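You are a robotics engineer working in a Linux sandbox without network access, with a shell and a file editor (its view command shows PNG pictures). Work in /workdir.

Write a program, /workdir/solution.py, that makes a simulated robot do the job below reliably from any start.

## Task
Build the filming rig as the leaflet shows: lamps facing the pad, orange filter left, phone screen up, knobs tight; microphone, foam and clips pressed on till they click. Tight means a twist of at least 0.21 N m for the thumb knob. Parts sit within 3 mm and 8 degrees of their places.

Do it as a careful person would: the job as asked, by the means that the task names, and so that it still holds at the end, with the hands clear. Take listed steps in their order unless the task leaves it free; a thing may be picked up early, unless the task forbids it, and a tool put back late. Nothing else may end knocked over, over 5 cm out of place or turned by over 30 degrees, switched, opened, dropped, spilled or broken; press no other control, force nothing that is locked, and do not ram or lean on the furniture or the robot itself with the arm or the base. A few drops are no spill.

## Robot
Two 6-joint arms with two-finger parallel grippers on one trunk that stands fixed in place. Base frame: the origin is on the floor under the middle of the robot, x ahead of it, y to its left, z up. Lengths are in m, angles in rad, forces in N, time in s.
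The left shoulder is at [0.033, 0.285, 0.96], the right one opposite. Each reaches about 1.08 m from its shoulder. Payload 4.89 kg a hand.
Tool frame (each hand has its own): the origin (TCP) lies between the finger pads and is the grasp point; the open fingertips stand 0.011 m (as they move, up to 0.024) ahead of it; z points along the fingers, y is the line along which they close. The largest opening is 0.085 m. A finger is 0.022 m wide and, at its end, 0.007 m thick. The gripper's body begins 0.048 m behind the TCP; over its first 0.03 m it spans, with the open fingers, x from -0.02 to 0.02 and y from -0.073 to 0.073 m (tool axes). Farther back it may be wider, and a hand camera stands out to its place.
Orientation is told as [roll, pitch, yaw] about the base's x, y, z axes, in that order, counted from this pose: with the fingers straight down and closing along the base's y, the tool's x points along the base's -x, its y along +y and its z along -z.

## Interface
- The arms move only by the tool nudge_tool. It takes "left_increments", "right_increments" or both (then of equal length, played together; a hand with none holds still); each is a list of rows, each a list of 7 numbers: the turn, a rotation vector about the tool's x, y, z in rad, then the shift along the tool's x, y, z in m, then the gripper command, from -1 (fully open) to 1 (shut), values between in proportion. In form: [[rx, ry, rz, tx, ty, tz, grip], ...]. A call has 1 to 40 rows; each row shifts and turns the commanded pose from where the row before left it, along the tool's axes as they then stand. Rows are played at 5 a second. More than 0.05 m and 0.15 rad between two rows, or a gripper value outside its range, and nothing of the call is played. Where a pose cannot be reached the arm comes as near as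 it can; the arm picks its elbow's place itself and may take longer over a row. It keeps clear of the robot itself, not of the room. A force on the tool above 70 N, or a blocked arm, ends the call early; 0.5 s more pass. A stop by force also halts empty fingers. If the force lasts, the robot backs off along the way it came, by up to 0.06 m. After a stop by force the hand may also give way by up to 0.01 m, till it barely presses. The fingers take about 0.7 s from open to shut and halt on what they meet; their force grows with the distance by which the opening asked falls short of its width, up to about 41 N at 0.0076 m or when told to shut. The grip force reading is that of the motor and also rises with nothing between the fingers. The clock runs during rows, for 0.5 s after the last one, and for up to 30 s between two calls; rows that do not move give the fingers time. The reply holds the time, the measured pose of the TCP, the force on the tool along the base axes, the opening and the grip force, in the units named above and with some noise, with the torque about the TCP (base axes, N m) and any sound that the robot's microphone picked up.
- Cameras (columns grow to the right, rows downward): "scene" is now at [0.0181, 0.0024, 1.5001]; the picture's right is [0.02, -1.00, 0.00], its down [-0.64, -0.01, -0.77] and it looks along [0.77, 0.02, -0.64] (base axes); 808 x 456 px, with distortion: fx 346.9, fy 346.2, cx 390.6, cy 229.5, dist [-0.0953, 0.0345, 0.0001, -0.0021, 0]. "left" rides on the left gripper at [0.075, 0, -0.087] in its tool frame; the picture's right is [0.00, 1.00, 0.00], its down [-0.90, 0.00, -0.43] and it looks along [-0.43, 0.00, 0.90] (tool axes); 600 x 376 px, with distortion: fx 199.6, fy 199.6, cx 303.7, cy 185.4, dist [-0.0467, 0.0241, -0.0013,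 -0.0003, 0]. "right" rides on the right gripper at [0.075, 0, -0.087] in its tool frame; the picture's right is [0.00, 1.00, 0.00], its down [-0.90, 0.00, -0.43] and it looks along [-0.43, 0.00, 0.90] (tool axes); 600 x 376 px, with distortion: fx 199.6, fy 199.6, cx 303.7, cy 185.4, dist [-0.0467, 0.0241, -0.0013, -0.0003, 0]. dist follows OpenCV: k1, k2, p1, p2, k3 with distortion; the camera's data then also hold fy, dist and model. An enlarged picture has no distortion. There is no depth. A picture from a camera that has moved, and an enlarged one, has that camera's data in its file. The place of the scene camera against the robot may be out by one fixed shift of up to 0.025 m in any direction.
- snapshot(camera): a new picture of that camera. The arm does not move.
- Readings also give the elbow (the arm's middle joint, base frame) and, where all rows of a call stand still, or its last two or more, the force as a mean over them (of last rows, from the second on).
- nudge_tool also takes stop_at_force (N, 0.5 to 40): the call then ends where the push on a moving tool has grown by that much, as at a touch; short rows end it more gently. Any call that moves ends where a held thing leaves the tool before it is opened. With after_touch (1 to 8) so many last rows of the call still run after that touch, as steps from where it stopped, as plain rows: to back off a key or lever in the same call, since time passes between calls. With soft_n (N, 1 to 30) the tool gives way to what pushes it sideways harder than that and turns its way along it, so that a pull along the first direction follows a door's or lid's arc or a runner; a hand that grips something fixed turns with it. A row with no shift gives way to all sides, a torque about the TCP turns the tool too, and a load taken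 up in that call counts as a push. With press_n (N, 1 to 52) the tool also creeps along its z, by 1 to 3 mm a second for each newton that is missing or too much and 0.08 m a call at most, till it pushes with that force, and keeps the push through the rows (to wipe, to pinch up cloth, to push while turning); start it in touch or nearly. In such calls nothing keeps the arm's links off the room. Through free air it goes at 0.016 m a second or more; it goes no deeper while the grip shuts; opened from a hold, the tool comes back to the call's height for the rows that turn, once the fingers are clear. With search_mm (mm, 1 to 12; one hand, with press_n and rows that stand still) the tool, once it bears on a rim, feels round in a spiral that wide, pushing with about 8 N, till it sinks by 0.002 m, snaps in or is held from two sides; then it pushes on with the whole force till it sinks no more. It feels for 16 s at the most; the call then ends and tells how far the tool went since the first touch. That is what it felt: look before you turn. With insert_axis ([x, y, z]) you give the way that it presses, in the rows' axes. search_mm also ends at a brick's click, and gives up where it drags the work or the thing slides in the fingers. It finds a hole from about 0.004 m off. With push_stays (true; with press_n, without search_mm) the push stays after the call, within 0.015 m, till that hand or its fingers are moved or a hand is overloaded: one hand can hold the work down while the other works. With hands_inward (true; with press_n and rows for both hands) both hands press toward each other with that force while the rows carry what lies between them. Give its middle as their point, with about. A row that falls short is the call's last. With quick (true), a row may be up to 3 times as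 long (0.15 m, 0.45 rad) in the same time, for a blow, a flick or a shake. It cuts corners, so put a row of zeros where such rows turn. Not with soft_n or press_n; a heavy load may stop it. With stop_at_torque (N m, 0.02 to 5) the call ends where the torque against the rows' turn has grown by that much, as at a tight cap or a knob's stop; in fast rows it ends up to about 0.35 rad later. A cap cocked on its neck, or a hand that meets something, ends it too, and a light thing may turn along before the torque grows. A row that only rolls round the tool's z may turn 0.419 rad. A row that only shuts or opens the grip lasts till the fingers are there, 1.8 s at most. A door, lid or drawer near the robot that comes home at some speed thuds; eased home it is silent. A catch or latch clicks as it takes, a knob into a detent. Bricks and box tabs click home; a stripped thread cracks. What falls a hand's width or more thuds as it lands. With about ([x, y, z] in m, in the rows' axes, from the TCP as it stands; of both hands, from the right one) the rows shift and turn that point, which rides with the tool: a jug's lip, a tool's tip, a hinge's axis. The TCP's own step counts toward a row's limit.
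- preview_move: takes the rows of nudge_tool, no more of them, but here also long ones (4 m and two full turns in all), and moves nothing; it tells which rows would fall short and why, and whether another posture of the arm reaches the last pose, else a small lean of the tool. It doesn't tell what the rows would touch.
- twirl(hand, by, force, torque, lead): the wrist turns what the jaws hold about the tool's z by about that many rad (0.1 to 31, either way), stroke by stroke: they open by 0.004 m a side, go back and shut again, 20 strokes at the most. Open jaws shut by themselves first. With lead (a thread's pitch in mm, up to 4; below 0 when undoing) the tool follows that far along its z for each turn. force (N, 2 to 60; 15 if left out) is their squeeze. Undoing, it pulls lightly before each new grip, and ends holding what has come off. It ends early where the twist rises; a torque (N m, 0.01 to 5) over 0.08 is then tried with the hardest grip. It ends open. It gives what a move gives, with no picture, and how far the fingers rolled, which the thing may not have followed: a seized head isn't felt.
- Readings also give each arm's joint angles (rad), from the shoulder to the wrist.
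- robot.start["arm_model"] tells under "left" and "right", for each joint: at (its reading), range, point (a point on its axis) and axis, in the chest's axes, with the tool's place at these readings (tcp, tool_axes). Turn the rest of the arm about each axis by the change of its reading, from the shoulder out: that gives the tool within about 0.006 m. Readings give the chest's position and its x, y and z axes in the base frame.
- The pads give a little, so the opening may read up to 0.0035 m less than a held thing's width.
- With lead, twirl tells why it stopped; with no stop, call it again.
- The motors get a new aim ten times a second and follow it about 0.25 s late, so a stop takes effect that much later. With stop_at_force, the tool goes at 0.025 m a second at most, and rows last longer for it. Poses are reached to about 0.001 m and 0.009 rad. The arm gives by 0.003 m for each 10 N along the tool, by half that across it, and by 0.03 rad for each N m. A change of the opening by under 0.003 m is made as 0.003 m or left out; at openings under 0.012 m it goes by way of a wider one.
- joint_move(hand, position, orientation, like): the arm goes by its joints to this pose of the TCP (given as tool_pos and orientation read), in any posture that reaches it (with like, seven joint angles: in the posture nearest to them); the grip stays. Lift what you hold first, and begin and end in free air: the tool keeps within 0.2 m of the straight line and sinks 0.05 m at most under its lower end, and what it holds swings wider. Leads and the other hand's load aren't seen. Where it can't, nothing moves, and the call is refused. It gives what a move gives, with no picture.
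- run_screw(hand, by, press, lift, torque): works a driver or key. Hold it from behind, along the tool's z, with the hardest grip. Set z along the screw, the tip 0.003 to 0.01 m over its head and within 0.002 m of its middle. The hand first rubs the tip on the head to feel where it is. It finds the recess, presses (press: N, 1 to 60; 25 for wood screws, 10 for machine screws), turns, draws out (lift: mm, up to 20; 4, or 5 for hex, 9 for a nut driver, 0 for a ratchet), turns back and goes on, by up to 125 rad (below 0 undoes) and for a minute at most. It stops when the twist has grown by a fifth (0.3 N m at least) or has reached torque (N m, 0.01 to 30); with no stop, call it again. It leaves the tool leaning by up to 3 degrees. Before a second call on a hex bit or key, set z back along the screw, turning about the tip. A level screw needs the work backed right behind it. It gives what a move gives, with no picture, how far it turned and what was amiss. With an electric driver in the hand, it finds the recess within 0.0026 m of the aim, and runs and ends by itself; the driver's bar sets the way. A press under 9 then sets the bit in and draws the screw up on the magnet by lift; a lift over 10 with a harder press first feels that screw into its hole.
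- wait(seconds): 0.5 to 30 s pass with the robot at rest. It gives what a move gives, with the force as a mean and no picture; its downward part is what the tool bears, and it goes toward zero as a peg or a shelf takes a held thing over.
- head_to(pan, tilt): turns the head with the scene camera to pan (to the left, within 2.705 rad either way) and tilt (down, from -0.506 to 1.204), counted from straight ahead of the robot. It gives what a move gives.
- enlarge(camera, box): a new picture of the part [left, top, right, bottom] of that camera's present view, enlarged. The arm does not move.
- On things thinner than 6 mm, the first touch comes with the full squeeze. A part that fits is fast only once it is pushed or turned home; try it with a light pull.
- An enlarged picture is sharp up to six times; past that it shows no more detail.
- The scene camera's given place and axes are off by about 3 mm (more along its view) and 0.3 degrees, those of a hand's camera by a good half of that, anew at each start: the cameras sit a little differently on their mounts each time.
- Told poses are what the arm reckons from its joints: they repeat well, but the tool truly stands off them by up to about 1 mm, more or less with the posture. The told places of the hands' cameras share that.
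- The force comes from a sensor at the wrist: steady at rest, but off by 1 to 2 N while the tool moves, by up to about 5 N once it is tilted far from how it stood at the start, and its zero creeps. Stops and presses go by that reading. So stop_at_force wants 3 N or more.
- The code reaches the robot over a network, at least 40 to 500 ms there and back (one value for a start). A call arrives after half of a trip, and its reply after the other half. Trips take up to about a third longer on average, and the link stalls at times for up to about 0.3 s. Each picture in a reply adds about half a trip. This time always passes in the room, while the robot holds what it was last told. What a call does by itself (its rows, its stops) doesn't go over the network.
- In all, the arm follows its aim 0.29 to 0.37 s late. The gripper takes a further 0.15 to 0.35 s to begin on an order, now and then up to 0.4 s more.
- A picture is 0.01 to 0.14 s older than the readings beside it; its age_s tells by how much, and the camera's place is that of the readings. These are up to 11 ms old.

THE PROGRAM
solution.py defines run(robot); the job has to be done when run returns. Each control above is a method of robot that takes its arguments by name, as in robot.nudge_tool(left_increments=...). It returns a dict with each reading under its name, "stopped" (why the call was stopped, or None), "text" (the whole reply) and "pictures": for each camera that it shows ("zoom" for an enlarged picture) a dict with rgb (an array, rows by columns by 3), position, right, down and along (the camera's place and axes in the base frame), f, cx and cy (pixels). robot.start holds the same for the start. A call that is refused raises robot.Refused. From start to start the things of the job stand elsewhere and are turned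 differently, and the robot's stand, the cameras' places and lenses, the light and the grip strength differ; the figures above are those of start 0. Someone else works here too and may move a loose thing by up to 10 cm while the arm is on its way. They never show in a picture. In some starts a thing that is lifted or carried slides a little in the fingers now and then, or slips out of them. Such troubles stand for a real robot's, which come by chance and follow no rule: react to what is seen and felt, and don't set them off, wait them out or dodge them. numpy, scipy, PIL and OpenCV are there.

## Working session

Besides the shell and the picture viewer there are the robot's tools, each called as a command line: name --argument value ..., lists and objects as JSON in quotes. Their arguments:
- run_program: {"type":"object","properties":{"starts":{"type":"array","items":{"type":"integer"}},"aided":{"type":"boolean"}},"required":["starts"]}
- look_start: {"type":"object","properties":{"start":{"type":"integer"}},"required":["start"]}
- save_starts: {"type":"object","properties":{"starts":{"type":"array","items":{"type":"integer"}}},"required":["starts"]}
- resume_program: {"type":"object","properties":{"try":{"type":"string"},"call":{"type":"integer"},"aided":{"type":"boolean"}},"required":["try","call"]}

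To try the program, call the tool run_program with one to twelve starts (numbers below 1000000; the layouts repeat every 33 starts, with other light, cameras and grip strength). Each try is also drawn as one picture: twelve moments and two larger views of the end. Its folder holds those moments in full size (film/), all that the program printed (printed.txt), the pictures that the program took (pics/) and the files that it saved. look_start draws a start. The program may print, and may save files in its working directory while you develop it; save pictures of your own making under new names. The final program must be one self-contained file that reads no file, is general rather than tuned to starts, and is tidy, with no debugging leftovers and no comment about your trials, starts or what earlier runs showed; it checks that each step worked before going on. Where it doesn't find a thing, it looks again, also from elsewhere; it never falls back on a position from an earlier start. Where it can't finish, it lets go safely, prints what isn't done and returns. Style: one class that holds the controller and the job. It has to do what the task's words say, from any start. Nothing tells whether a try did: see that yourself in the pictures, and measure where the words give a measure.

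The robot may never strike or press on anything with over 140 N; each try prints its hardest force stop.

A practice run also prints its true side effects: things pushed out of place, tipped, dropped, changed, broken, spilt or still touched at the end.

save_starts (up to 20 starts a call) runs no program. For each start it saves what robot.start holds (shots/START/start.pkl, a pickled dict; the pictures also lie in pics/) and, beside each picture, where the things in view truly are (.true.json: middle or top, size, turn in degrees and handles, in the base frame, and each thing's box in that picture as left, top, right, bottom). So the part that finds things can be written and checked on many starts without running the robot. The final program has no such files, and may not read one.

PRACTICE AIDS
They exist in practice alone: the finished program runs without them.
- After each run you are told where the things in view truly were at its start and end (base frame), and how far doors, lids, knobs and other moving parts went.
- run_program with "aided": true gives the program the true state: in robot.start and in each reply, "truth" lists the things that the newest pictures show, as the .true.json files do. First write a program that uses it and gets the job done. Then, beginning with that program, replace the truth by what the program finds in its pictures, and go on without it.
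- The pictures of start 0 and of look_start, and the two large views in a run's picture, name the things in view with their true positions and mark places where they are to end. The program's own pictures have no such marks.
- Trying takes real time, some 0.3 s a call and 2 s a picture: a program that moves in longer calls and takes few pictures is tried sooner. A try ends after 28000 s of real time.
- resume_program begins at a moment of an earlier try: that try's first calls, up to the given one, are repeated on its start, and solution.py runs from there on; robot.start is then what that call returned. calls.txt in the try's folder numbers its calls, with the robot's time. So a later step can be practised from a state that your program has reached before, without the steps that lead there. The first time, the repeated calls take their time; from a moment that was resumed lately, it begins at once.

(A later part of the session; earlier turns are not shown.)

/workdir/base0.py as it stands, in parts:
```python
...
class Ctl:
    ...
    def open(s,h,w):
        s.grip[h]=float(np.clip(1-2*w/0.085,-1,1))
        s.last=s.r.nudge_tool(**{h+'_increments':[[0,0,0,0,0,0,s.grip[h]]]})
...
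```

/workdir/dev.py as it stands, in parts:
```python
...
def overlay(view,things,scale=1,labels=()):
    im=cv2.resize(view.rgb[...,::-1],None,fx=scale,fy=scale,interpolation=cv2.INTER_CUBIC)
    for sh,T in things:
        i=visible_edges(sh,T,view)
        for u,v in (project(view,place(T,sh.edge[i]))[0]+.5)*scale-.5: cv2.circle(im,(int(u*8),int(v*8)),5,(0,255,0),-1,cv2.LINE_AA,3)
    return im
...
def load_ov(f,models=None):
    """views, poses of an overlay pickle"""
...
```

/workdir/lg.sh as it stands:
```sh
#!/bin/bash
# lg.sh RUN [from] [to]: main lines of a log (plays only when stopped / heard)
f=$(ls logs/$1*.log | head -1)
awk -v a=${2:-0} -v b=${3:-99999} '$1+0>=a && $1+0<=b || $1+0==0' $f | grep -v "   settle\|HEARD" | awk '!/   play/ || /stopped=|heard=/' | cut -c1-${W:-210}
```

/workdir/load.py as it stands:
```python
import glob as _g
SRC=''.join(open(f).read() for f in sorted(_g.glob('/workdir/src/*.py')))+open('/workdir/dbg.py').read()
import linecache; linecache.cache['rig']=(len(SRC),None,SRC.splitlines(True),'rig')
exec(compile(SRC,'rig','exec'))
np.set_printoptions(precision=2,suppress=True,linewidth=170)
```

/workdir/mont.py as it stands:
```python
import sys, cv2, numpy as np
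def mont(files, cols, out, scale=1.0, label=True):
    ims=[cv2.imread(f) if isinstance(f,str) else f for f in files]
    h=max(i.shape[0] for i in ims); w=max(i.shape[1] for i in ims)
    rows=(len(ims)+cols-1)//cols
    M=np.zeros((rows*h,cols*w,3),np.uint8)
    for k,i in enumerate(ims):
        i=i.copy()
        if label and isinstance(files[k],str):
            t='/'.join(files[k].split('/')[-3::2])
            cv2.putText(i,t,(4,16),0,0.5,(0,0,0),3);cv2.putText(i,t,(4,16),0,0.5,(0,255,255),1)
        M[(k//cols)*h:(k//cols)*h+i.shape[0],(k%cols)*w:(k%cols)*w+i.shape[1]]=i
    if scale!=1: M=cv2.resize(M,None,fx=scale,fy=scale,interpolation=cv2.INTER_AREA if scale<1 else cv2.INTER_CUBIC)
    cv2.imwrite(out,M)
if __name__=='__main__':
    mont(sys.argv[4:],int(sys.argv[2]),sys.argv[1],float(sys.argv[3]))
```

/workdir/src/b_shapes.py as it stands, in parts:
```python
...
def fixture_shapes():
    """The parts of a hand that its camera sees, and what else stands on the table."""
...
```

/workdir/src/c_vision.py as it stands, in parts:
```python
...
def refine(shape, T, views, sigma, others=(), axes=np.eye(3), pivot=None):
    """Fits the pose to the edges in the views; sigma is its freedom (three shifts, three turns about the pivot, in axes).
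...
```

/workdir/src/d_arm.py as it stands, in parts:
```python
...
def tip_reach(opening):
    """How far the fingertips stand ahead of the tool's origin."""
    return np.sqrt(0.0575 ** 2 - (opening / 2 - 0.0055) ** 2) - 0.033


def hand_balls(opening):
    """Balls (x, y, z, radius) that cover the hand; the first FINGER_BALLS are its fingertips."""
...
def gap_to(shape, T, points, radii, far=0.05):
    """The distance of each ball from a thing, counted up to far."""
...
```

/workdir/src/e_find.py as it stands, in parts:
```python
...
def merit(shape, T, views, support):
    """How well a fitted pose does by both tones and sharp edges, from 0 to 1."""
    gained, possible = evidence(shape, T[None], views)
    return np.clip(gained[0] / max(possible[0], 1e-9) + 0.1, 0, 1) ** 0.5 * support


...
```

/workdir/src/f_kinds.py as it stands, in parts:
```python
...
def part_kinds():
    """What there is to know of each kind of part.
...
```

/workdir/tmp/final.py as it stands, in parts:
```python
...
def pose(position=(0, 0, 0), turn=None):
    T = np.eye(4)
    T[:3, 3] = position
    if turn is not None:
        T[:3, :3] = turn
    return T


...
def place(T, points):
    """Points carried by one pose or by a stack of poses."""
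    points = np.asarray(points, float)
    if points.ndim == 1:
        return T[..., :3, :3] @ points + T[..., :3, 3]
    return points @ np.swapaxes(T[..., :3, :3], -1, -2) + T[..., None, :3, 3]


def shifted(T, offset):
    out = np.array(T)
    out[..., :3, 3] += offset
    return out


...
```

```bash
cd /workdir && python mont.py tmp/m.png 2 1.2 runs/022_start11/ov/0854_inspect0.jpg runs/022_start11/ov/0854_inspect1.jpg runs/022_start11/ov/0844_base0.jpg runs/022_start11/ov/0844_base1.jpg; W=200 ./lg.sh 022_start11 795 808 | grep -v "recheck\|settle\|RESULT" | tail; cat src/c_vision.py | sed -n 1,75p
```

```text
   0     0 ==== checkpoint base real 8 cpu 5
 797  2036 inspect phone support 0.90 of [0.85 0.9 ] [0.76 0.81] d [-2.1  1.5  2.1] r [   0.3   -0.2 -179.9] at [ 730. -335.  760.] up [ 0. -0.  1.] low 755.5
 797  2036 PLAN phone 0.63 right 1 tilt [0.21 0.49] w 56.00
 800  2042 pick phone right gap 76.0 support 0.90 d [ 1.  -0.2 -0. ] r [0.  0.1 0. ]
 805  2053 hold [0.95 0.88 0.88 0.86 0.88 0.85] d [-0.3 -0.   0.4] r [ 0.   0.5 -0.1] open 55.9
 808  2063    play right 9 {} miss [ 0.3 -0.3  0. ] [ 0.1  0.2 -0.1] F [1.3 0.5 0.3] open 32.5 stopped=stopped in row 8 (right hand): the held thing left the tool; the commanded pose is now the measur


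# ---------------------------------------------------------------- pictures

def project(view, points):
    """Pixels and depths of points in an undistorted view."""
    local = (points - view.pose[:3, 3]) @ view.pose[:3, :3]
    depth = np.maximum(local[..., 2], 1e-3)
    return local[..., :2] / depth[..., None] * view.f + view.centre, depth


def in_frame(view, pixels, border=2):
    height, width = view.rgb.shape[:2]
    inside = (pixels > border) & (pixels + border < np.array([width - 1, height - 1], np.float32))
    return inside[..., 0] & inside[..., 1]


def unblocked(view, points, others):
    """Which points none of the other things, given as (shape, pose), hide."""
    eye, free = view.pose[:3, 3], np.ones(len(points), bool)
    if not len(points):
        return free
    middle = points.mean(0)
    spread, sight = np.linalg.norm(points - middle, axis=1).max(), eye - middle
    for shape, T in list(others) + view.blockers:
        offset = place(T, shape.middle) - middle
        if np.linalg.norm(offset - sight * np.clip(offset @ sight / (sight @ sight), 0, 1)) < shape.radius + spread:
            back = inv(T)
            free &= ~hidden(shape, place(back, points), place(back, eye), -0.2 * MM)
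    return free


def visible_edges(shape, T, view, others=(), most=None):
    """Indices of the edge samples that the view shows."""
    eye = place(inv(T), view.pose[:3, 3])
    sight = unit(eye - shape.edge)
    front1, front2 = np.sum(sight * shape.face1, 1), np.sum(sight * shape.face2, 1)
    shown = np.where(shape.sharp, np.maximum(front1, front2) > 0.02, front1 * front2 < 0)
    index = np.flatnonzero(shown & (np.abs(np.sum(sight * shape.tangent, 1)) < 0.97))
    index = index[in_frame(view, project(view, place(T, shape.edge[index]))[0], 4)]
    if most and len(index) > most:
        index = index[np.linspace(0, len(index) - 1, most).astype(int)]
    index = index[~hidden(shape, shape.probe[index], eye)]
    return index[unblocked(view, place(T, shape.edge[index]), others)]


def edge_profiles(shape, T, view, reach, others):
    """Looks across each model edge that the view shows, that far, for sharp edges in the picture; soft shadows count little.

    Gives the edges' points, their directions across, and for each step of one grain that way an edge's strength and exact offset.
    """
    index = visible_edges(shape, T, view, others, 400)
    if len(index) < 3:
        return []
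    points, tangents = place(T, shape.edge[index]), shape.tangent[index] @ T[:3, :3].T
    normals, (pixels, depth) = unit(np.cross(points - view.pose[:3, 3], tangents)), project(view, points)
    grain = depth / view.f
    across, along = (project(view, points + grain[:, None] * way)[0] - pixels for way in (normals, tangents))
    count = int(reach / np.median(grain)) + 10
    steps = np.arange(-count, count + 1)
    grid = pixels[:, None] + steps[:, None] * across[:, None]
    levels = sum(cv2.remap(view.sharp, (grid + slide * unit(along)[:, None]).astype(np.float32), None, cv2.INTER_LINEAR,
                           borderMode=cv2.BORDER_REPLICATE)
                 for slide in np.linspace(-1, 1, 4) * max(2, 0.8 * MM / np.median(grain)))
    change = np.gradient(levels, axis=1)
    slope = np.linalg.norm(change, axis=2)
    contrast = (slope - np.linalg.norm(cv2.GaussianBlur(change, (17, 1), 4), axis=2)) / levels.mean(2)
    before, after = np.roll(slope, 1, 1), np.roll(slope, -1, 1)
    strength = np.sqrt(np.clip((contrast - 0.004) / 0.03, 0, 1)) * ((slope >= before) & (slope > after) & (np.abs(steps) < count - 3))
    offset = steps + 0.5 * (after - before) / np.maximum(2 * slope - before - after, 1e-3)
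    return [Record(points=points, normals=normals, grain=grain, weight=shape.weight[index], strength=strength,
                   offset=offset * grain[:, None])]


def moved_by(T, move, pivot):
```

View /workdir/tmp/m.png

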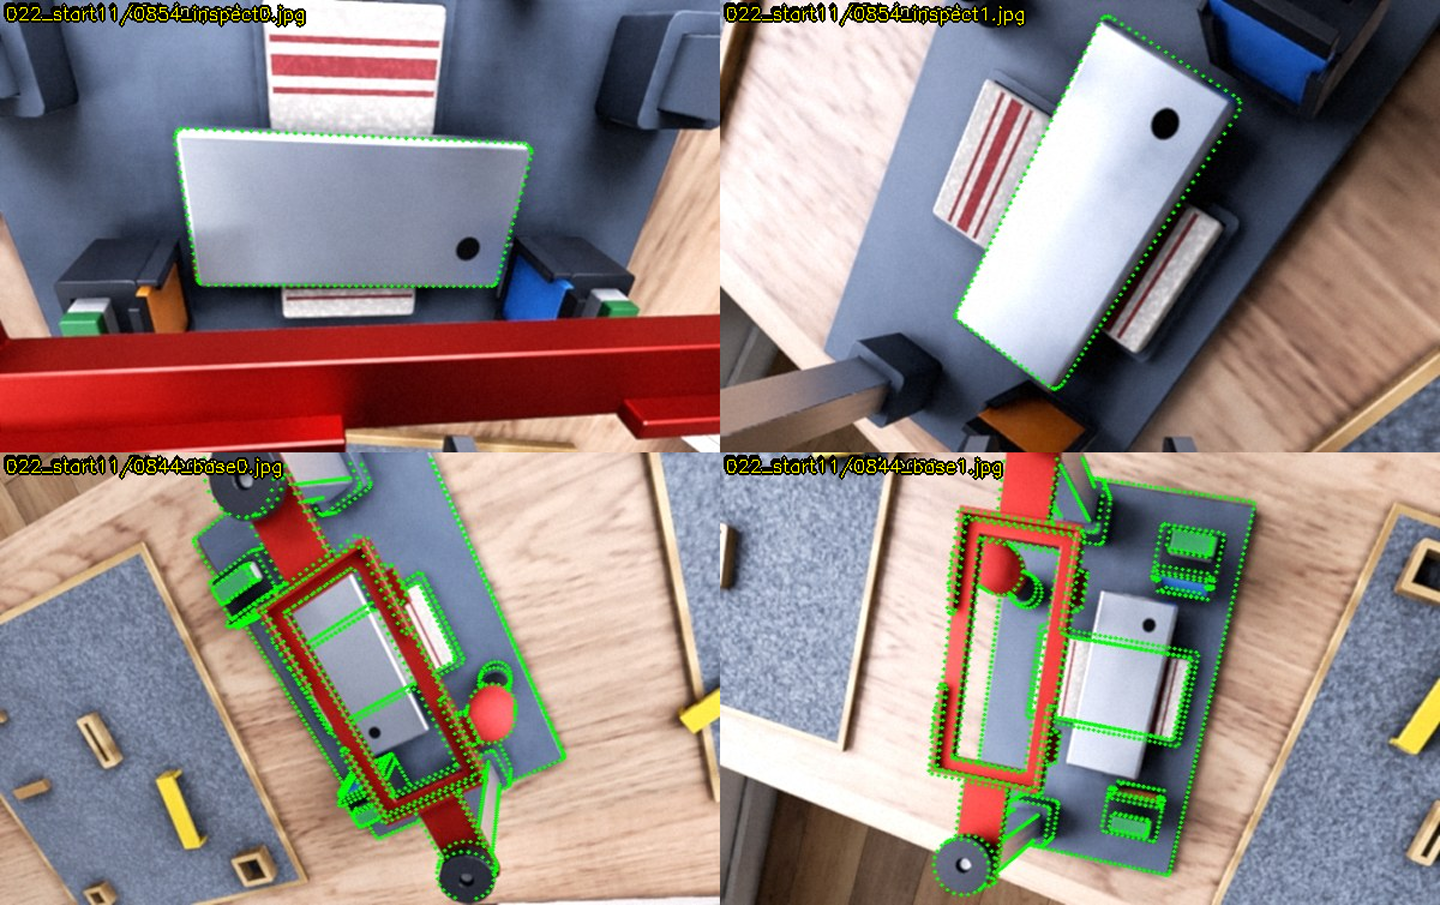

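```bash
cd /workdir && cp -r src src_bak_024 && sed -n 75,200p src/c_vision.py && cat > tmp/t.py <<'E'
from dev import *
import re
K=part_kinds()
FLIP=rot(np.pi*X)
for lg in sorted(glob.glob('logs/02[124]*.log')):
    run=lg[5:-4]
    for l in open(lg):
        m=re.match(r'\s*(\d+)\s+\d+ inspect (bridge|phone|pad) ',l)
        if not m: continue
        fs=glob.glob(f'runs/{run}/ov/{int(m[1]):04d}_inspect.pkl')
        if not fs: continue
        V,Ts=load_ov(fs[0],fixture_shapes()); sh=K[m[2]].shape; T=Ts[0]; out=[]
        for h in ([None,3.75,5,6.15] if m[2]=='bridge' else [None,sh.middle[2]*1000]):
            G=T if h is None else T@pose(2*h*MM*Z,FLIP)
            F,s=refine(sh,G,V,[0.002]*3+[0.03]*3)
            out.append('%.2f/%.2f z%.0f'%(s,merit(sh,F,V,s),1000*place(F,sh.corners)[:,2].min()))
        print(run,m[1],m[2],'up %.2f'%T[2,2],out,flush=True)
E
OMP_NUM_THREADS=1 python tmp/t.py
```

```text
def moved_by(T, move, pivot):
    """The pose after a shift and a turn about the pivot, given as six numbers."""
    return pose(pivot + move[:3], rot(move[3:])) @ shifted(T, -pivot)


def vote(profiles, pivot, spread):
    """The move that brings most model edges onto edges of the pictures; the spread's columns span the likely moves."""
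    random, best = np.random.default_rng(3), np.zeros((1, 6))
    for blur, scale, tries, count in ((0.7 * MM, 1.2, 2000, 12), (0.45 * MM, 0.35, 100, 5), (0.3 * MM, 0.12, 100, 1)):
        moves = np.vstack([best, np.repeat(best, tries, 0) + scale * random.normal(size=(tries * len(best), 6))])
        scores = -0.006 * sum(p.weight.sum() for p in profiles) * np.sum(moves ** 2, 1)
        for p in profiles:
            width, size = max(blur / np.median(p.grain), 0.8), p.strength.shape[1]
            fits = np.minimum(2.5 * width * cv2.GaussianBlur(p.strength, (2 * int(3 * width) + 1, 1), width), 1)
            J = np.c_[p.normals, np.cross(p.points - pivot, p.normals)] @ spread / p.grain[:, None]
            cells = np.clip(moves.astype(np.float32) @ J.T.astype(np.float32) + size / 2, 0, size - 1).astype(np.int32)
            scores += fits.take(cells + size * np.arange(len(J), dtype=np.int32)) @ p.weight.astype(np.float32)
        best = moves[np.argsort(-scores)[:count]]
    return spread @ best[0]


def refine(shape, T, views, sigma, others=(), axes=np.eye(3), pivot=None):
    """Fits the pose to the edges in the views; sigma is its freedom (three shifts, three turns about the pivot, in axes).

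    Gives the pose and the share of the model's edges that the pictures confirm.
    """
    prior, pivot = T, shape.middle if pivot is None else pivot
    spread = np.kron(np.eye(2), axes) * sigma
    stiffness = np.linalg.inv(spread @ spread.T)
    for number, reach in enumerate((3 * max(sigma[:3]), 1.2 * MM, 0.7 * MM, 0.5 * MM)):
        profiles = [p for view in views for p in edge_profiles(shape, T, view, reach, others)]
        if sum(len(p.points) for p in profiles) < 8:
            return T, 0.0
        if not number:
            T = moved_by(T, vote(profiles, place(T, pivot), spread), place(T, pivot))
            continue
        for p in profiles:
            picks = (p.strength * np.exp(-0.7 * (p.offset / np.maximum(reach, 2 * p.grain[:, None])) ** 2)).argmax(1)
            p.offset, p.strength = (values[np.arange(len(picks)), picks] for values in (p.offset, p.strength))
        points, normals, grain, weight, strength, offset = map(np.concatenate, zip(*[vars(p).values() for p in profiles]))
        middle, noise, move = place(T, pivot), np.hypot(0.15 * MM, 0.5 * grain), np.zeros(6)
        J = np.c_[normals, np.cross(points - middle, normals)]
        drift = np.r_[middle - place(prior, pivot), rotvec(T[:3, :3] @ prior[:3, :3].T)]
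        for _ in range(4):
            trust = weight * strength / (1 + ((offset - J @ move) / np.maximum(0.4 * reach, noise)) ** 2) ** 2 / (4 * noise) ** 2
            move = np.linalg.solve(J.T @ (J * trust[:, None]) + stiffness, J.T @ (trust * offset) - stiffness @ drift)
        T = moved_by(T, move, middle)
    return T, np.sum(weight * strength * (np.abs(offset - J @ move) < 3 * noise)) / weight.sum()


def insight(shape, T, view, others, pivot):
    """How firmly the edges near the pivot that a view would show pin the pose down (shifts, then turns about the pivot)."""
    index = visible_edges(shape, T, view, others)
    points = place(T, shape.edge[index])
    rays = points - view.pose[:3, 3]
    normals = unit(np.cross(rays, shape.tangent[index] @ T[:3, :3].T))
    noise = np.linalg.norm(rays, axis=1) / 80 * np.hypot(1, np.linalg.norm(points - pivot, axis=1) / 0.04)
    J = np.c_[normals, np.cross(points - pivot, normals)] * (shape.weight[index] / noise)[:, None]
    return J.T @ J


def tone_maps(level):
    """How well each pixel fits each of the TONES: 50 for a good fit, -50 for none."""
    def within(value, low, high, blur):
        return np.clip(np.minimum(value - low, high - value) / blur, -1, 1)

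    red, blue = (np.log((level[..., k] - 10) / (level[..., 1] - 10)) for k in (0, 2))
    light = level.max(2) - 20
    light /= max(np.percentile(light, 80), 120)
    grey = np.minimum(within(red, -0.3, 0.16, 0.06), within(blue, -0.1, 0.4, 0.06))
    cool = np.minimum(within(blue - red, 0.02, 0.7, 0.1), within(light, 0.25, 9, 0.15))
    ripple = cv2.blur(np.abs(level[..., 1] / cv2.GaussianBlur(level[..., 1], (0, 0), 2) - 1), (5, 5))
    smooth = np.maximum(within(cv2.erode(ripple, np.ones((7, 7))), -9, 0.012, 0.005), -0.5)
    fits = {
        "red": (within(red, 0.36, 9, 0.12), within(blue, -0.35, 9, 0.1)),
        "orange": (within(red, 0.33, 1.1, 0.1), within(blue, -9, -0.55, 0.15)),
        "yellow": (within(red + blue, -9, -0.22, 0.15), within(red, -0.12, 0.33, 0.06)),
        "green": (within(red, -9, -0.22, 0.12), within(blue, -9, 0.0, 0.06)),
        "blue": (within(red, -9, -0.36, 0.12), within(blue, 0.05, 9, 0.06)),
        "white": (within(red - blue, -0.15, 0.14, 0.08), within(red, -0.1, 0.1, 0.06), 0.6 * within(light, 0.4, 9, 0.4)),
        "dark": (grey, np.maximum(within(light, -9, 0.7, 0.3), -0.3), smooth),
        "black": (grey, within(light, -9, 0.42, 0.25)),
        "hole": (2 * within(light, -9, 0.2, 0.12),),
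        "slate": (cool,),
        "felt": (cool,),
        "brass": (within(red - blue, 0.15, 9, 0.15),),
        "steel": (0.3 * within(red - blue, -0.3, 0.35, 0.1),),
    }
    return (50 * np.stack([np.min(fits[tone], 0) for tone in TONES], -1)).astype(np.int8)


def grain_map(level):
    """The direction of clear edges at each pixel, as cosine and sine of twice its angle, weighted from 0 to 1."""
    dx, dy = (cv2.Sobel(level, -1, k, 1 - k) / level.mean(2, keepdims=True) / 8 for k in (1, 0))
    xx, yy, xy = (dx * dx).sum(2), (dy * dy).sum(2), (dx * dy).sum(2)
    grain = cv2.GaussianBlur(np.dstack([yy - xx, -2 * xy]), (0, 0), 1.2)
    grain /= np.maximum(np.linalg.norm(grain, axis=2), cv2.GaussianBlur(xx + yy, (0, 0), 4) + 0.002)[..., None]
    return grain


def make_view(picture, camera, blockers=()):
    """An undistorted picture with its camera's pose, prepared for matching."""
    level = picture["rgb"].astype(np.float32) + 20
    view = Record(rgb=picture["rgb"], pose=camera, f=float(picture["f"]), centre=np.array([picture["cx"], picture["cy"]]) - 0.5,
                  sharp=cv2.GaussianBlur(level, (0, 0), 0.7), soft=cv2.GaussianBlur(level, (0, 0), 1.5),
                  blockers=list(blockers), free=np.ones(level.shape[:2], np.uint8))
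    view.tones, view.grain = tone_maps(view.sharp), grain_map(view.sharp)
    for shape, T in blockers:
        cover(view, shape.solids, T)
    return view


def copies(views):
    """The same views, to be covered apart from them."""
    return [Record(**{**vars(view), "free": view.free.copy()}) for view in views]


def cover(view, solids, T):
    """Marks the pixels that these solids account for."""
    for points in solids:
        pixels, depth = project(view, place(T, points))
        if np.sum(depth > 0.02) > 2:
            cv2.fillConvexPoly(view.free, cv2.convexHull(pixels[depth > 0.02].round().astype(np.int32)), 0)


def told_pose(picture):
021_start0 42 pad up 1.00 ['0.89/0.81 z748', '0.72/0.46 z748']
021_start0 133 pad up 1.00 ['0.79/0.68 z753', '0.89/0.62 z756']
021_start26 42 pad up 1.00 ['0.99/0.91 z748', '0.98/0.67 z749']
021_start3 42 pad up 1.00 ['0.94/0.75 z747', '0.86/0.43 z747']
021_start7 44 pad up 1.00 ['0.69/0.58 z749', '0.81/0.57 z749']
022_start0 42 pad up 1.00 ['0.89/0.81 z748', '0.70/0.46 z748']
022_start0 421 bridge up 1.00 ['0.84/0.79 z758', '0.78/0.74 z753', '0.79/0.75 z753', '0.82/0.77 z754']
022_start0 665 phone up 1.00 ['0.91/0.87 z756', '0.84/0.55 z757']
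022_start11 42 pad up 1.00 ['0.89/0.79 z745', '0.80/0.55 z746']
022_start11 538 bridge up 0.99 ['0.89/0.86 z748', '0.84/0.81 z744', '0.83/0.80 z744', '0.81/0.78 z744']
022_start11 572 bridge up 1.00 ['0.87/0.79 z899', '0.81/0.75 z894', '0.81/0.75 z895', '0.82/0.76 z895']
022_start11 797 phone up 1.00 ['0.90/0.81 z755', '0.82/0.47 z755']
022_start11 854 phone up -1.00 ['0.78/0.58 z760', '0.66/0.00 z763']
022_start11 858 phone up -1.00 ['0.81/0.55 z760', '0.69/0.00 z761']
022_start11 910 phone up -1.00 ['0.77/0.55 z760', '0.56/0.00 z760']
022_start11 914 phone up -1.00 ['0.79/0.59 z761', '0.65/0.02 z762']
022_start11 918 phone up -1.00 ['0.76/0.49 z761', '0.64/0.00 z762']
022_start11 964 phone up -1.00 ['0.76/0.54 z761', '0.58/0.00 z761']
022_start11 968 phone up -1.00 ['0.79/0.59 z761', '0.62/0.00 z761']
022_start11 972 phone up -1.00 ['0.66/0.42 z762', '0.59/0.00 z761']
022_start26 42 pad up 1.00 ['0.99/0.90 z748', '0.98/0.67 z749']
022_start29 42 pad up 1.00 ['0.99/0.90 z749', '0.98/0.66 z749']
022_start3 42 pad up 1.00 ['0.94/0.75 z746', '0.86/0.43 z747']
022_start3 501 bridge up 1.00 ['0.85/0.81 z747', '0.82/0.77 z746', '0.81/0.76 z746', '0.82/0.77 z747']
022_start3 768 phone up 1.00 ['0.85/0.80 z755', '0.84/0.54 z753']
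022_start7 44 pad up 1.00 ['0.88/0.78 z749', '0.89/0.61 z749']
022_start7 370 bridge up 1.00 ['0.91/0.85 z748', '0.89/0.84 z743', '0.88/0.83 z744', '0.89/0.84 z744']
022_start7 713 phone up 1.00 ['0.76/0.71 z756', '0.81/0.50 z754']
024_start11 42 pad up 1.00 ['0.93/0.83 z746', '0.83/0.58 z746']
024_start11 419 bridge up 0.99 ['0.89/0.85 z748', '0.84/0.81 z744', '0.83/0.80 z744', '0.78/0.73 z745']
024_start11 641 phone up 1.00 ['0.90/0.83 z756', '0.84/0.47 z753']
024_start26 42 pad up 1.00 ['1.00/0.90 z748', '0.99/0.68 z748']
024_start26 438 bridge up 1.00 ['0.87/0.81 z746', '0.84/0.78 z741', '0.83/0.78 z742', '0.85/0.79 z742']
024_start26 456 bridge up 1.00 ['0.87/0.83 z739', '0.83/0.77 z734', '0.80/0.75 z734', '0.79/0.73 z735']
024_start26 506 bridge up 1.00 ['0.80/0.75 z740', '0.76/0.71 z735', '0.75/0.69 z735', '0.75/0.69 z735']
024_start26 812 phone up 1.00 ['0.88/0.80 z757', '0.83/0.58 z756']
024_start29 42 pad up 1.00 ['0.94/0.84 z747', '0.91/0.63 z749']
024_start29 54 pad up 1.00 ['0.92/0.80 z746', '0.94/0.68 z749']
024_start29 416 bridge up -0.99 ['0.84/0.79 z746', '0.89/0.85 z751', '0.88/0.84 z750', '0.88/0.84 z750']
024_start29 420 bridge up 0.99 ['0.87/0.82 z750', '0.82/0.78 z746', '0.80/0.76 z746', '0.75/0.69 z748']
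024_start29 472 bridge up -0.27 ['0.70/0.50 z753', '0.77/0.64 z753', '0.80/0.67 z753', '0.78/0.65 z753']
024_start29 512 bridge up 0.28 ['0.83/0.69 z748', '0.72/0.51 z748', '0.72/0.51 z748', '0.73/0.52 z748']
024_start29 516 bridge up 0.28 ['0.83/0.70 z749', '0.71/0.52 z749', '0.71/0.52 z749', '0.69/0.50 z751']
024_start29 520 bridge up 0.27 ['0.73/0.62 z750', '0.66/0.49 z750', '0.65/0.48 z751', '0.66/0.49 z750']
024_start29 560 bridge up 0.27 ['0.82/0.74 z752', '0.70/0.54 z752', '0.68/0.53 z753', '0.68/0.53 z753']
024_start29 564 bridge up 0.27 ['0.77/0.58 z750', '0.66/0.45 z749', '0.65/0.44 z749', '0.65/0.45 z749']
024_start29 568 bridge up 0.27 ['0.75/0.58 z751', '0.68/0.46 z751', '0.66/0.45 z751', '0.63/0.43 z751']
024_start3 42 pad up 1.00 ['0.93/0.75 z747', '0.84/0.43 z747']
024_start3 93 pad up 1.00 ['0.85/0.75 z755', '0.89/0.65 z755']
024_start3 457 bridge up 1.00 ['0.85/0.81 z747', '0.82/0.77 z745', '0.82/0.77 z746', '0.82/0.77 z746']
024_start3 740 phone up 1.00 ['0.86/0.82 z755', '0.82/0.53 z754']
```

```bash
cd /workdir && W=190 ./lg.sh 024_start26 808 892 | grep -v "recheck\|settle\|peek spread"; python mont.py tmp/m.png 3 0.8 $(ls runs/024_start26/ov/*.jpg | awk -F/ '{split($NF,a,"_"); if (a[1]>=820 && a[1]<=845) print}')
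```

```text
   0     0 ==== checkpoint base real 15 cpu 8
 812  2223 inspect phone support 0.88 of [0.88 0.88] [0.81 0.81] d [-1.1  1.2 -0.3] r [-0.4 -0.1 -0.1] at [ 829. -238.  761.] up [-0.    0.01  1.  ] low 756.5
 812  2223 PLAN phone 2.84 left 1 tilt [45.14 44.98] w 56.00
 817  2243 pick phone left gap 76.0 support 0.72 d [-1.1  0.5 -0.2] r [ 0.   0.2 -0.1]
 823  2256 hold [0.95 0.85 0.84 0.78 0.76 0.65] d [-0.8  0.2  0.8] r [-0.2 -0.3  0.2] open 55.9 1 
 828  2276 host bridge 2 support 0.92 d [ 0.44 -0.15 -0.3 ] r [0.02 0.02 0.4 ] lean [-0.35 -0.06]
 830  2279 hold [0.91 0.81 0.8  0.8  0.83 0.84] d [1.  0.7 1.2] r [-0.3  0.6  0. ] open 55.9 4 
 836  2292    play left 18 {'stop_at_force': 6} miss [-0.2  0.6 15.9] [-0.1  0.  -0.2] F [-1.1  0.   2.1] open 55.9 stopped=stopped in row 6 (left hand): FORCE
 836  2292 IN short 8.0 off [0.6 0.1 8. ] r [ 0.   0.1 -0.2] F [-1.1  0.   2.1]
 837  2309 IN searched short 5.0 off [ 3.9 -0.   5. ] r [-0.3 -0.6  1.3] F [ 0.2 -0.6  7.4]
 842  2318 host bridge 2 support 0.91 d [-0.76 -0.62  0.22] r [ 0.01 -0.01  0.19] lean [-0.37 -0.07]
 844  2321 hold [0.91 0.81 0.81 0.79 0.75 0.83] d [ 0.6 -0.1  1.4] r [-0.3  0.2  0.2] open 55.9 3 
 851  2335    play left 18 {'stop_at_force': 6} miss [-0.3  0.5 17.5] [-0.6 -0.1  0.3] F [-0.2 -0.9  1.5] open 55.9 stopped=stopped in row 7 (left hand): FORCE
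 851  2335 IN short 9.6 off [0.2 0.  9.6] r [-0.1  0.6  0.4] F [-0.2 -0.9  1.5]
 852  2342    play left 1 {'press_n': 10, 'search_mm': 3, 'insert_axis': [-0.7010681846599623, 0.0035564837634437306, 0.7130853748891679]} miss [ 2.4  3.3 -5.2] [ 0.   0.2 -0.2] F [-0.1 -1. 
 852  2342 IN searched short 4.2 off [ 3.2 -2.5  4.2] r [ 0.2 -0.1 -0.2] F [-0.7 -0.6  7.3]
 857  2351 host bridge 2 support 0.93 d [ 1.01  0.61 -0.05] r [0.01 0.   0.06] lean [-0.36 -0.08]
 859  2354 hold [0.89 0.79 0.61 0.77 0.83 0.8 ] d [ 0.6 -0.1  0.8] r [ 0.1  0.5 -0.1] open 55.9 3 
 861  2359    play left 18 {'stop_at_force': 6} miss [ 0.2  0.  14.3] [-0.3  0.1 -0. ] F [ 0.  -0.6  2.4] open 55.9 stopped=stopped in row 9 (left hand): FORCE
 861  2359 IN short 6.3 off [-0.  -0.3  6.3] r [ 0.1  0.3 -0. ] F [ 0.  -0.6  2.4]
 862  2376 IN searched short 4.3 off [3.6 0.9 4.3] r [-0.7  0.2  0.5] F [ 0.3 -1.7  7.7]
 867  2385 host bridge 2 support 0.90 d [-2.08 -0.15  0.18] r [ 0.02  0.   -0.03] lean [-0.36 -0.1 ]
 869  2388 hold [0.94 0.94] d [-0.6 -0.6  3. ] r [0.1 0.5 0. ] open 55.9 3 
 873  2394 host bridge 2 support 0.94 d [ 0.   -0.11 -0.17] r [ 0.03 -0.01  0.03] lean [-0.37 -0.13]
 875  2397 hold [0.96 0.96] d [-0.  -0.1  1.3] r [ 0.1 -0.5 -0. ] open 55.9 4 
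 879  2406    play left 18 {'stop_at_force': 6} miss [-0.2 -0.6 13.2] [-0.1 -0.1  0.1] F [-0.7 -1.3  2.2] open 55.9 stopped=stopped in row 9 (left hand): FORCE
 879  2406 IN short 5.2 off [-0.6  0.1  5.2] r [-0.   0.1  0.1] F [-0.7 -1.3  2.2]
 880  2424 IN searched short 0.8 off [-1.  -4.5  0.8] r [ 0.5  1.1 -0. ] F [-0.4 -2.   7.7]
 883  2428 RESULT phone 1 1.00 [ 3.27  0.61 -0.33] 1.3 deg
 889  2437 RESULT phone 3 0.78 [-0.2  -0.11  2.01] 1.7 deg
 889  2437 ==== checkpoint clip real 1356 cpu 161
```

View /workdir/tmp/m.png

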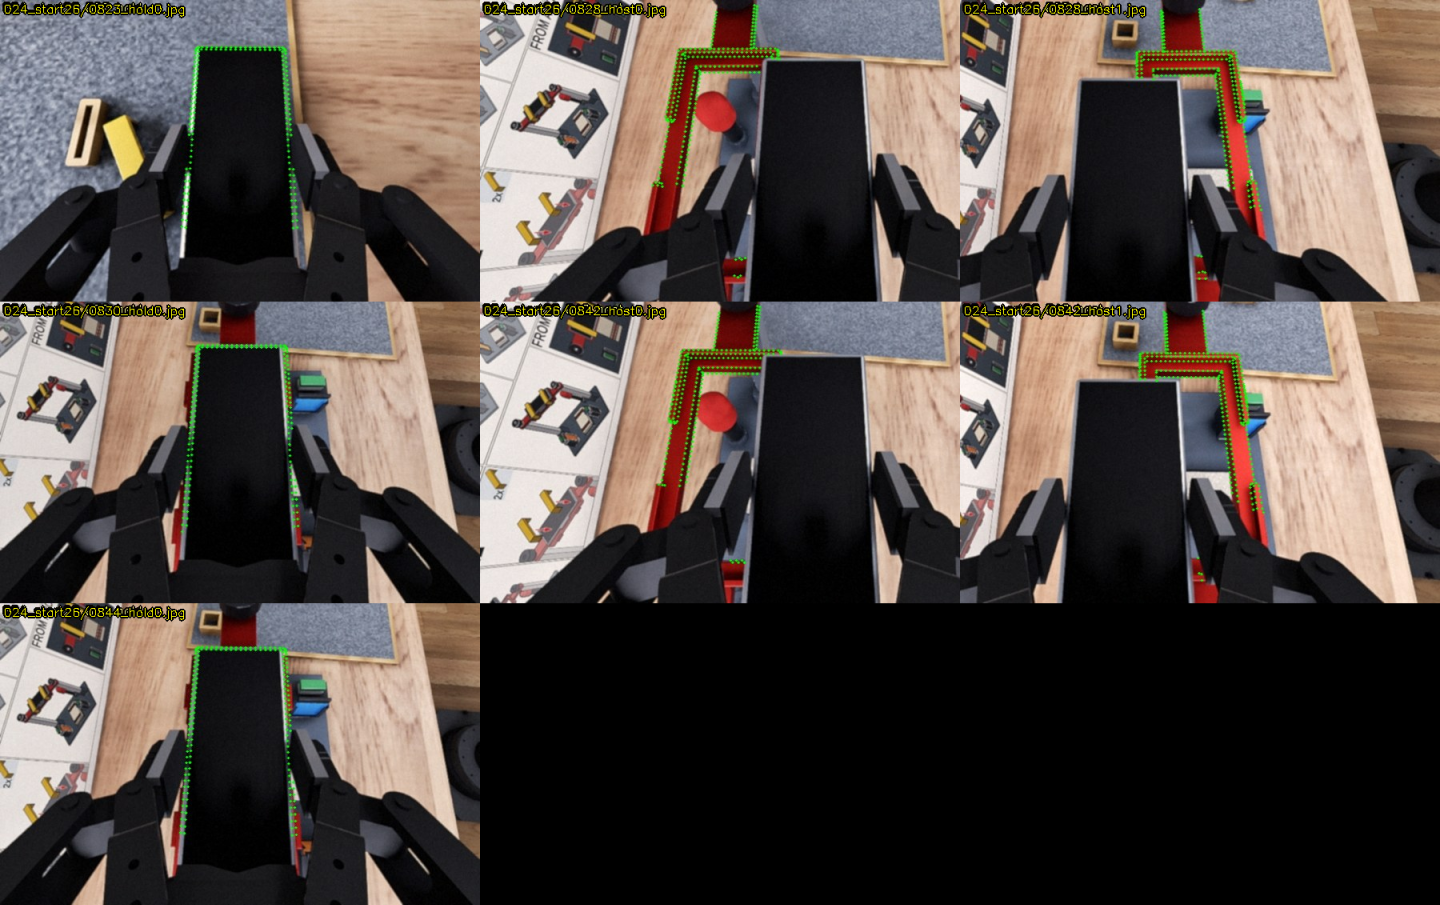

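```bash
cd /workdir && cat > tmp/t.py <<'E'
from dev import *
K=part_kinds(); sh=K['phone'].shape
B=pickle.load(open('runs/024_start26/ov/0828_host.pkl','rb'))[1][0]
for n in (823,830,844,859,869,875):
    vs,Ts=pickle.load(open(f'runs/024_start26/ov/{n:04d}_hold.pkl','rb')); H=Ts[0]
    G=inv(H); tip=tip_reach(.056)
    print(n,'tip centre in phone frame',np.round(1000*place(G,tip*Z),1),'corners',np.round(1000*place(G,np.array([[-.011,0,tip],[.011,0,tip]])),1).tolist(),'z',np.round(G[:3,2],2))
vs,Ts=pickle.load(open(f'runs/024_start26/ov/0830_hold.pkl','rb')); H=Ts[0]
for short in (3.5,5,8):
    tool=pose((0,0,(6+short)*MM))@inv(H); b=hand_balls(.056)
    g=gap_to(K['bridge'].shape,np.eye(4),place(tool,b[:,:3]),b[:,3]); i=g.argmin(); print(short,1000*g.min(),1000*place(tool,b[i,:3]))
im=cv2.imdecode(vs[0]['rgb'],1); cv2.imwrite('tmp/a.png',cv2.resize(im[30:200,200:420],None,fx=4,fy=4,interpolation=cv2.INTER_CUBIC))
V,Ts=load_ov('runs/024_start26/ov/0830_hold.pkl'); o=overlay(V[0],[(sh,Ts[0])],4)[120:800,800:1680]; cv2.imwrite('tmp/m.png',np.hstack([cv2.imread('tmp/a.png'),o]))
E
OMP_NUM_THREADS=1 python tmp/t.py
```

```text
823 tip centre in phone frame [-5.7 -0.2  8. ] corners [[2.1, -0.2, 0.2], [-13.4, -0.3, 15.8]] z [-0.71 -0.   -0.7 ]
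830 tip centre in phone frame [-4.2 -0.9  8.1] corners [[3.6, -0.9, 0.4], [-12.0, -1.0, 15.9]] z [-0.7  -0.01 -0.71]
844 tip centre in phone frame [-2.8 -0.8  8.7] corners [[5.1, -0.8, 1.0], [-10.6, -0.9, 16.4]] z [-0.7  -0.01 -0.71]
859 tip centre in phone frame [-1.8 -0.8  8.8] corners [[6.1, -0.7, 1.1], [-9.7, -0.8, 16.4]] z [-0.69 -0.01 -0.72]
869 tip centre in phone frame [-0.2 -0.1 11.3] corners [[7.8, -0.0, 3.7], [-8.2, -0.2, 18.9]] z [-0.69 -0.01 -0.73]
875 tip centre in phone frame [ 0.7 -0.  12.3] corners [[8.6, 0.0, 4.6], [-7.2, -0.1, 19.9]] z [-0.69 -0.01 -0.72]
3.5 3.010894732853157 [ 2.68 27.12 10.51]
5 4.492501689384042 [ 2.62 34.41 11.99]
8 7.492501689384045 [ 2.62 34.41 14.99]
```

View /workdir/tmp/m.png

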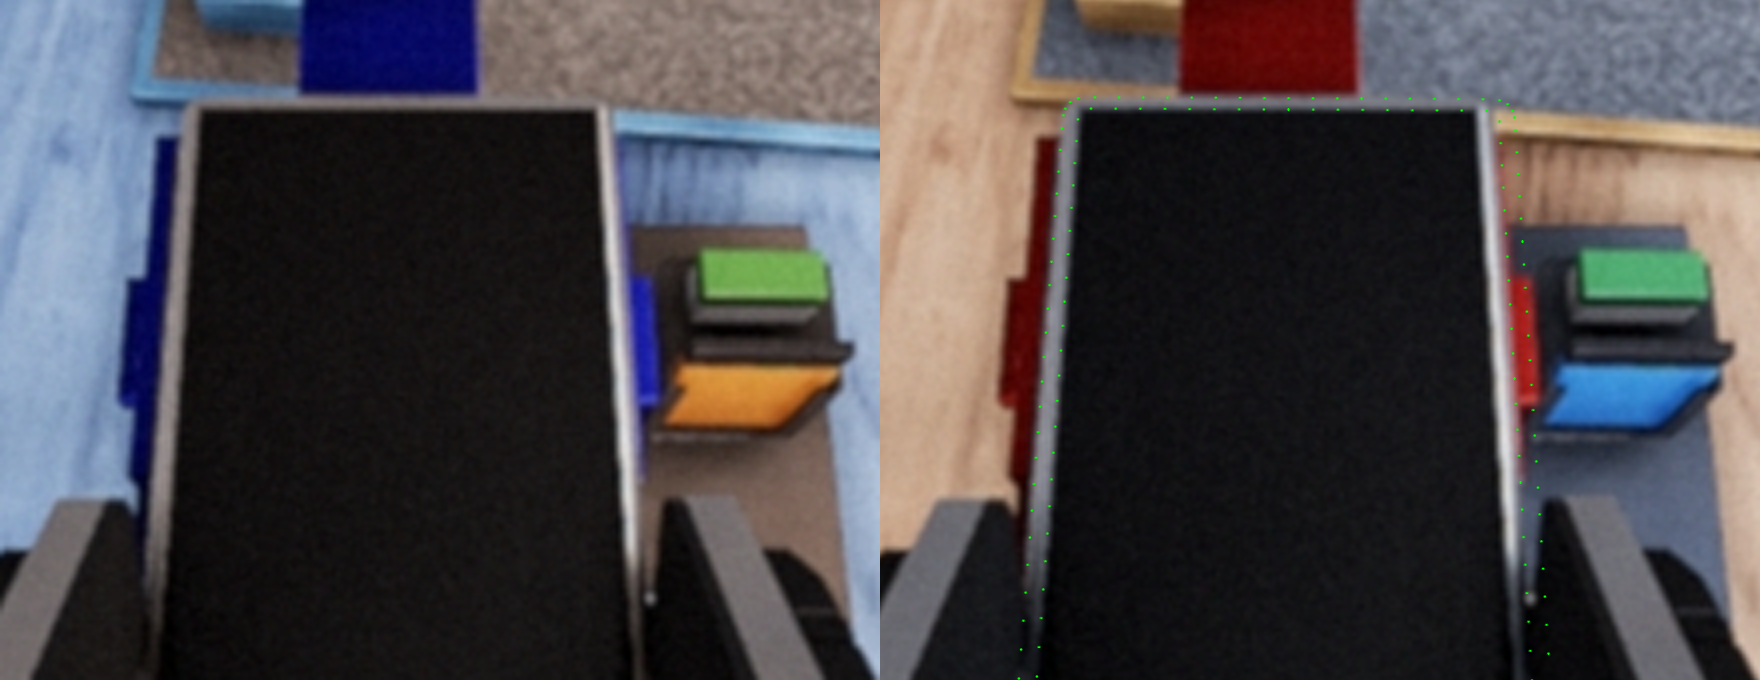

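```bash
cd /workdir && cat > tmp/t.py <<'E'
from dev import *
K=part_kinds(); M=fixture_shapes()
import re
for lg in sorted(glob.glob('logs/024*.log')):
    run=lg[5:-4]; kind=None
    for l in open(lg):
        m=re.match(r'\s*(\d+)\s+\d+ pick (.*) (left|right) gap',l)
        if m: kind=m[2]
        m=re.match(r'\s*(\d+)\s+\d+ hold \[(.*?)\]',l)
        if not m or kind not in ('phone','bridge','pad'): continue
        V,Ts=load_ov(f'runs/{run}/ov/{int(m[1]):04d}_hold.pkl',M); sh=K[kind].shape; T=Ts[0]; pads=(tip_reach(.056)-.006)*Z
        out=[]
        for d in (-4,0,4,8):
            G=shifted(T,d*MM*Z); F,s=refine(sh,G,V,[0.0015,0.0005,0.0015,0.03,0.04,0.02],pivot=place(inv(G),pads))
            out.append('%.2f %s'%(s,np.round(1000*(place(F,sh.middle)-place(T,sh.middle)),1)))
        print(run,m[1],kind,m[2][:9],out,flush=True)
E
OMP_NUM_THREADS=1 python tmp/t.py
```

```text
024_start11 50 pad 0.97 0.97 ['0.95 [ 0.5 -0.1 -0.5]', '0.97 [ 0.1  0.  -0. ]', '0.98 [-0.5  0.2  0.6]', '0.75 [-3.4  0.1  3.8]']
024_start11 56 pad 0.98 0.98 ['0.95 [ 0.6 -0.  -0.6]', '0.97 [ 0.1 -0.  -0.1]', '0.99 [-0.2 -0.   0.3]', '0.75 [-3.4  0.4  3.9]']
024_start11 62 pad 0.98 0.98 ['0.96 [ 0.5  0.  -0.5]', '0.98 [ 0.1  0.  -0.1]', '0.99 [-0.2 -0.   0.3]', '0.76 [-3.4 -0.4  3.9]']
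024_start11 428 bridge 0.94 0.94 ['0.89 [ 0.1 -0.1 -2.3]', '0.95 [-0.   0.  -0.1]', '0.88 [-0.1  0.2  2.3]', '0.62 [-0.2  0.3  6.5]']
024_start11 438 bridge 0.92 0.92 ['0.87 [ 0.1 -0.1 -2.2]', '0.90 [-0.1 -0.  -0.6]', '0.85 [-0.2  0.4  1.9]', '0.69 [0.3 0.2 6.9]']
024_start11 649 phone 0.94 0.84 ['0.84 [ 2.  -1.  -3.8]', '0.84 [-0. -0. -0.]', '0.84 [-0.1  0.   0.4]', '0.50 [1.3 0.4 5.6]']
024_start11 655 phone 0.98 0.88 ['0.83 [ 1.4 -0.1 -0.8]', '0.88 [-0.1 -0.   0. ]', '0.80 [-1.3  0.   0.6]', '0.57 [-2.1 -0.5  5.6]']
024_start26 50 pad 0.97 0.97 ['0.97 [ 0.1 -0.  -0.2]', '0.97 [ 0.  0. -0.]', '0.98 [-0.1  0.1  0.3]', '0.81 [-2.5  0.1  3.9]']
024_start26 56 pad 0.98 0.98 ['0.98 [ 0.2 -0.  -0.3]', '0.98 [ 0.  -0.  -0.1]', '0.98 [-0.1  0.   0.1]', '0.81 [-2.4  0.   3.7]']
024_start26 66 pad 0.98 0.98 ['0.98 [ 0.1 -0.  -0.2]', '0.98 [ 0.  0. -0.]', '0.99 [-0.1  0.   0.2]', '0.80 [-2.6 -0.2  4.1]']
024_start26 81 pad 0.98 0.98 ['0.97 [ 0.1 -0.  -0.2]', '0.98 [ 0.  0. -0.]', '0.98 [-0.1  0.   0.2]', '0.77 [-2.5 -0.1  3.8]']
024_start26 446 bridge 0.93 0.83 ['0.79 [ 0.2 -0.1 -1.8]', '0.82 [ 0.2  0.  -0.3]', '0.84 [0.  0.  0.8]', '0.55 [-0.2 -0.1  7.2]']
024_start26 448 bridge 0.93 0.83 ['0.87 [ 0.1  0.1 -0.9]', '0.83 [-0.1  0.  -0.1]', '0.82 [-0.4 -0.   1. ]', '0.58 [-0.4 -0.1  7. ]']
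024_start26 514 bridge 0.98 0.88 ['0.89 [ 0.6  0.1 -1.9]', '0.87 [ 0.4 -0.1  0.3]', '0.83 [ 0.3 -0.3  2.2]', '0.55 [ 0.  -0.4  6.5]']
024_start26 525 bridge 0.91 0.91 ['0.88 [ 0.   0.2 -2.4]', '0.91 [0.  0.  0.2]', '0.88 [-0.  -0.2  2.4]', '0.66 [-0.3 -0.3  6.7]']
024_start26 823 phone 0.95 0.85 ['0.74 [-2.1  0.1 -3.2]', '0.84 [-0.1 -0.   0.7]', '0.84 [-0.1 -0.2  2.4]', '0.75 [ 2.2 -0.5  7.4]']
024_start26 830 phone 0.91 0.81 ['0.75 [ 0.5  0.3 -3.5]', '0.80 [ 0.2 -0.1  0.2]', '0.91 [-0.7 -0.8  4.7]', '0.89 [-0.9 -0.8  7.2]']
024_start26 844 phone 0.91 0.81 ['0.74 [ 0.5  0.3 -3.7]', '0.81 [ 0.1 -0.1  0.1]', '0.92 [-0.6 -0.8  4.7]', '0.92 [-0.3 -0.7  6.6]']
024_start26 859 phone 0.89 0.79 ['0.76 [ 0.3  0.2 -3.4]', '0.62 [-0.  -0.2  0.1]', '0.93 [-0.7 -0.7  4.4]', '0.93 [-0.1 -0.6  6.2]']
024_start26 869 phone 0.94 0.94 ['0.84 [ 0.2  0.2 -3.3]', '0.96 [-0.1 -0.1  0.8]', '0.96 [ 0.1 -0.1  2.4]', '0.64 [-0.6 -0.2  7.3]']
024_start26 875 phone 0.96 0.96 ['0.84 [-0.  -0.3 -2.5]', '0.96 [-0.  -0.1  0.1]', '0.90 [1.2 0.  2.4]', '0.81 [-0.9 -0.9  6.7]']
024_start29 62 pad 0.97 0.97 ['0.97 [ 0.1  0.  -0.2]', '0.97 [-0.   0.1  0.1]', '0.99 [-0.3  0.2  0.4]', '0.78 [-2.9 -0.2  4.2]']
024_start29 68 pad 0.99 0.99 ['0.98 [ 0.2  0.  -0.3]', '0.99 [ 0.1 -0.  -0.1]', '0.99 [-0.1 -0.   0.2]', '0.78 [-2.8 -0.1  4. ]']
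024_start29 430 bridge 0.96 0.86 ['0.77 [ 0.5  0.1 -2.1]', '0.85 [-0.  -0.   0.2]', '0.84 [-0.4 -0.1  1.5]', '0.59 [-0.7  0.2  7.6]']
024_start3 50 pad 0.96 0.96 ['0.96 [ 0.1  0.  -0.2]', '0.96 [ 0.  0. -0.]', '0.96 [-0.2  0.1  0.3]', '0.81 [-2.5  0.2  4. ]']
024_start3 102 pad 0.98 0.98 ['0.98 [ 0.1 -0.  -0.1]', '0.98 [-0.1 -0.   0.1]', '0.98 [-0.2 -0.1  0.4]', '0.80 [-2.6  0.3  4.1]']
024_start3 108 pad 0.99 0.99 ['0.98 [ 0.2  0.  -0.3]', '0.99 [ 0.   0.  -0.1]', '0.99 [-0.1 -0.   0.2]', '0.79 [-2.6 -0.2  4.1]']
024_start3 466 bridge 0.94 0.84 ['0.75 [ 0.3 -0.1 -2.7]', '0.82 [0.1 0.1 0.2]', '0.75 [-0.1  0.2  2.6]', '0.57 [-0.8  0.   7.1]']
024_start3 476 bridge 0.86 0.76 ['0.59 [-0.  -0.  -3.1]', '0.73 [-0.1  0.2  0. ]', '0.59 [-0.4 -0.1  3.5]', '0.49 [-1.  -0.2  7.2]']
024_start3 749 phone 0.97 0.87 ['0.83 [ 1.7 -0.2 -1.2]', '0.87 [-0. -0.  0.]', '0.85 [1.8 0.1 1. ]', '0.50 [-1.8  0.3  5.9]']
024_start3 755 phone 0.92 0.92 ['0.92 [ 0.5 -0.  -0.6]', '0.91 [2.1 0.  0.1]', '0.91 [-0.1 -0.1  1.2]', '0.68 [-1.8 -0.7  4.6]']
```

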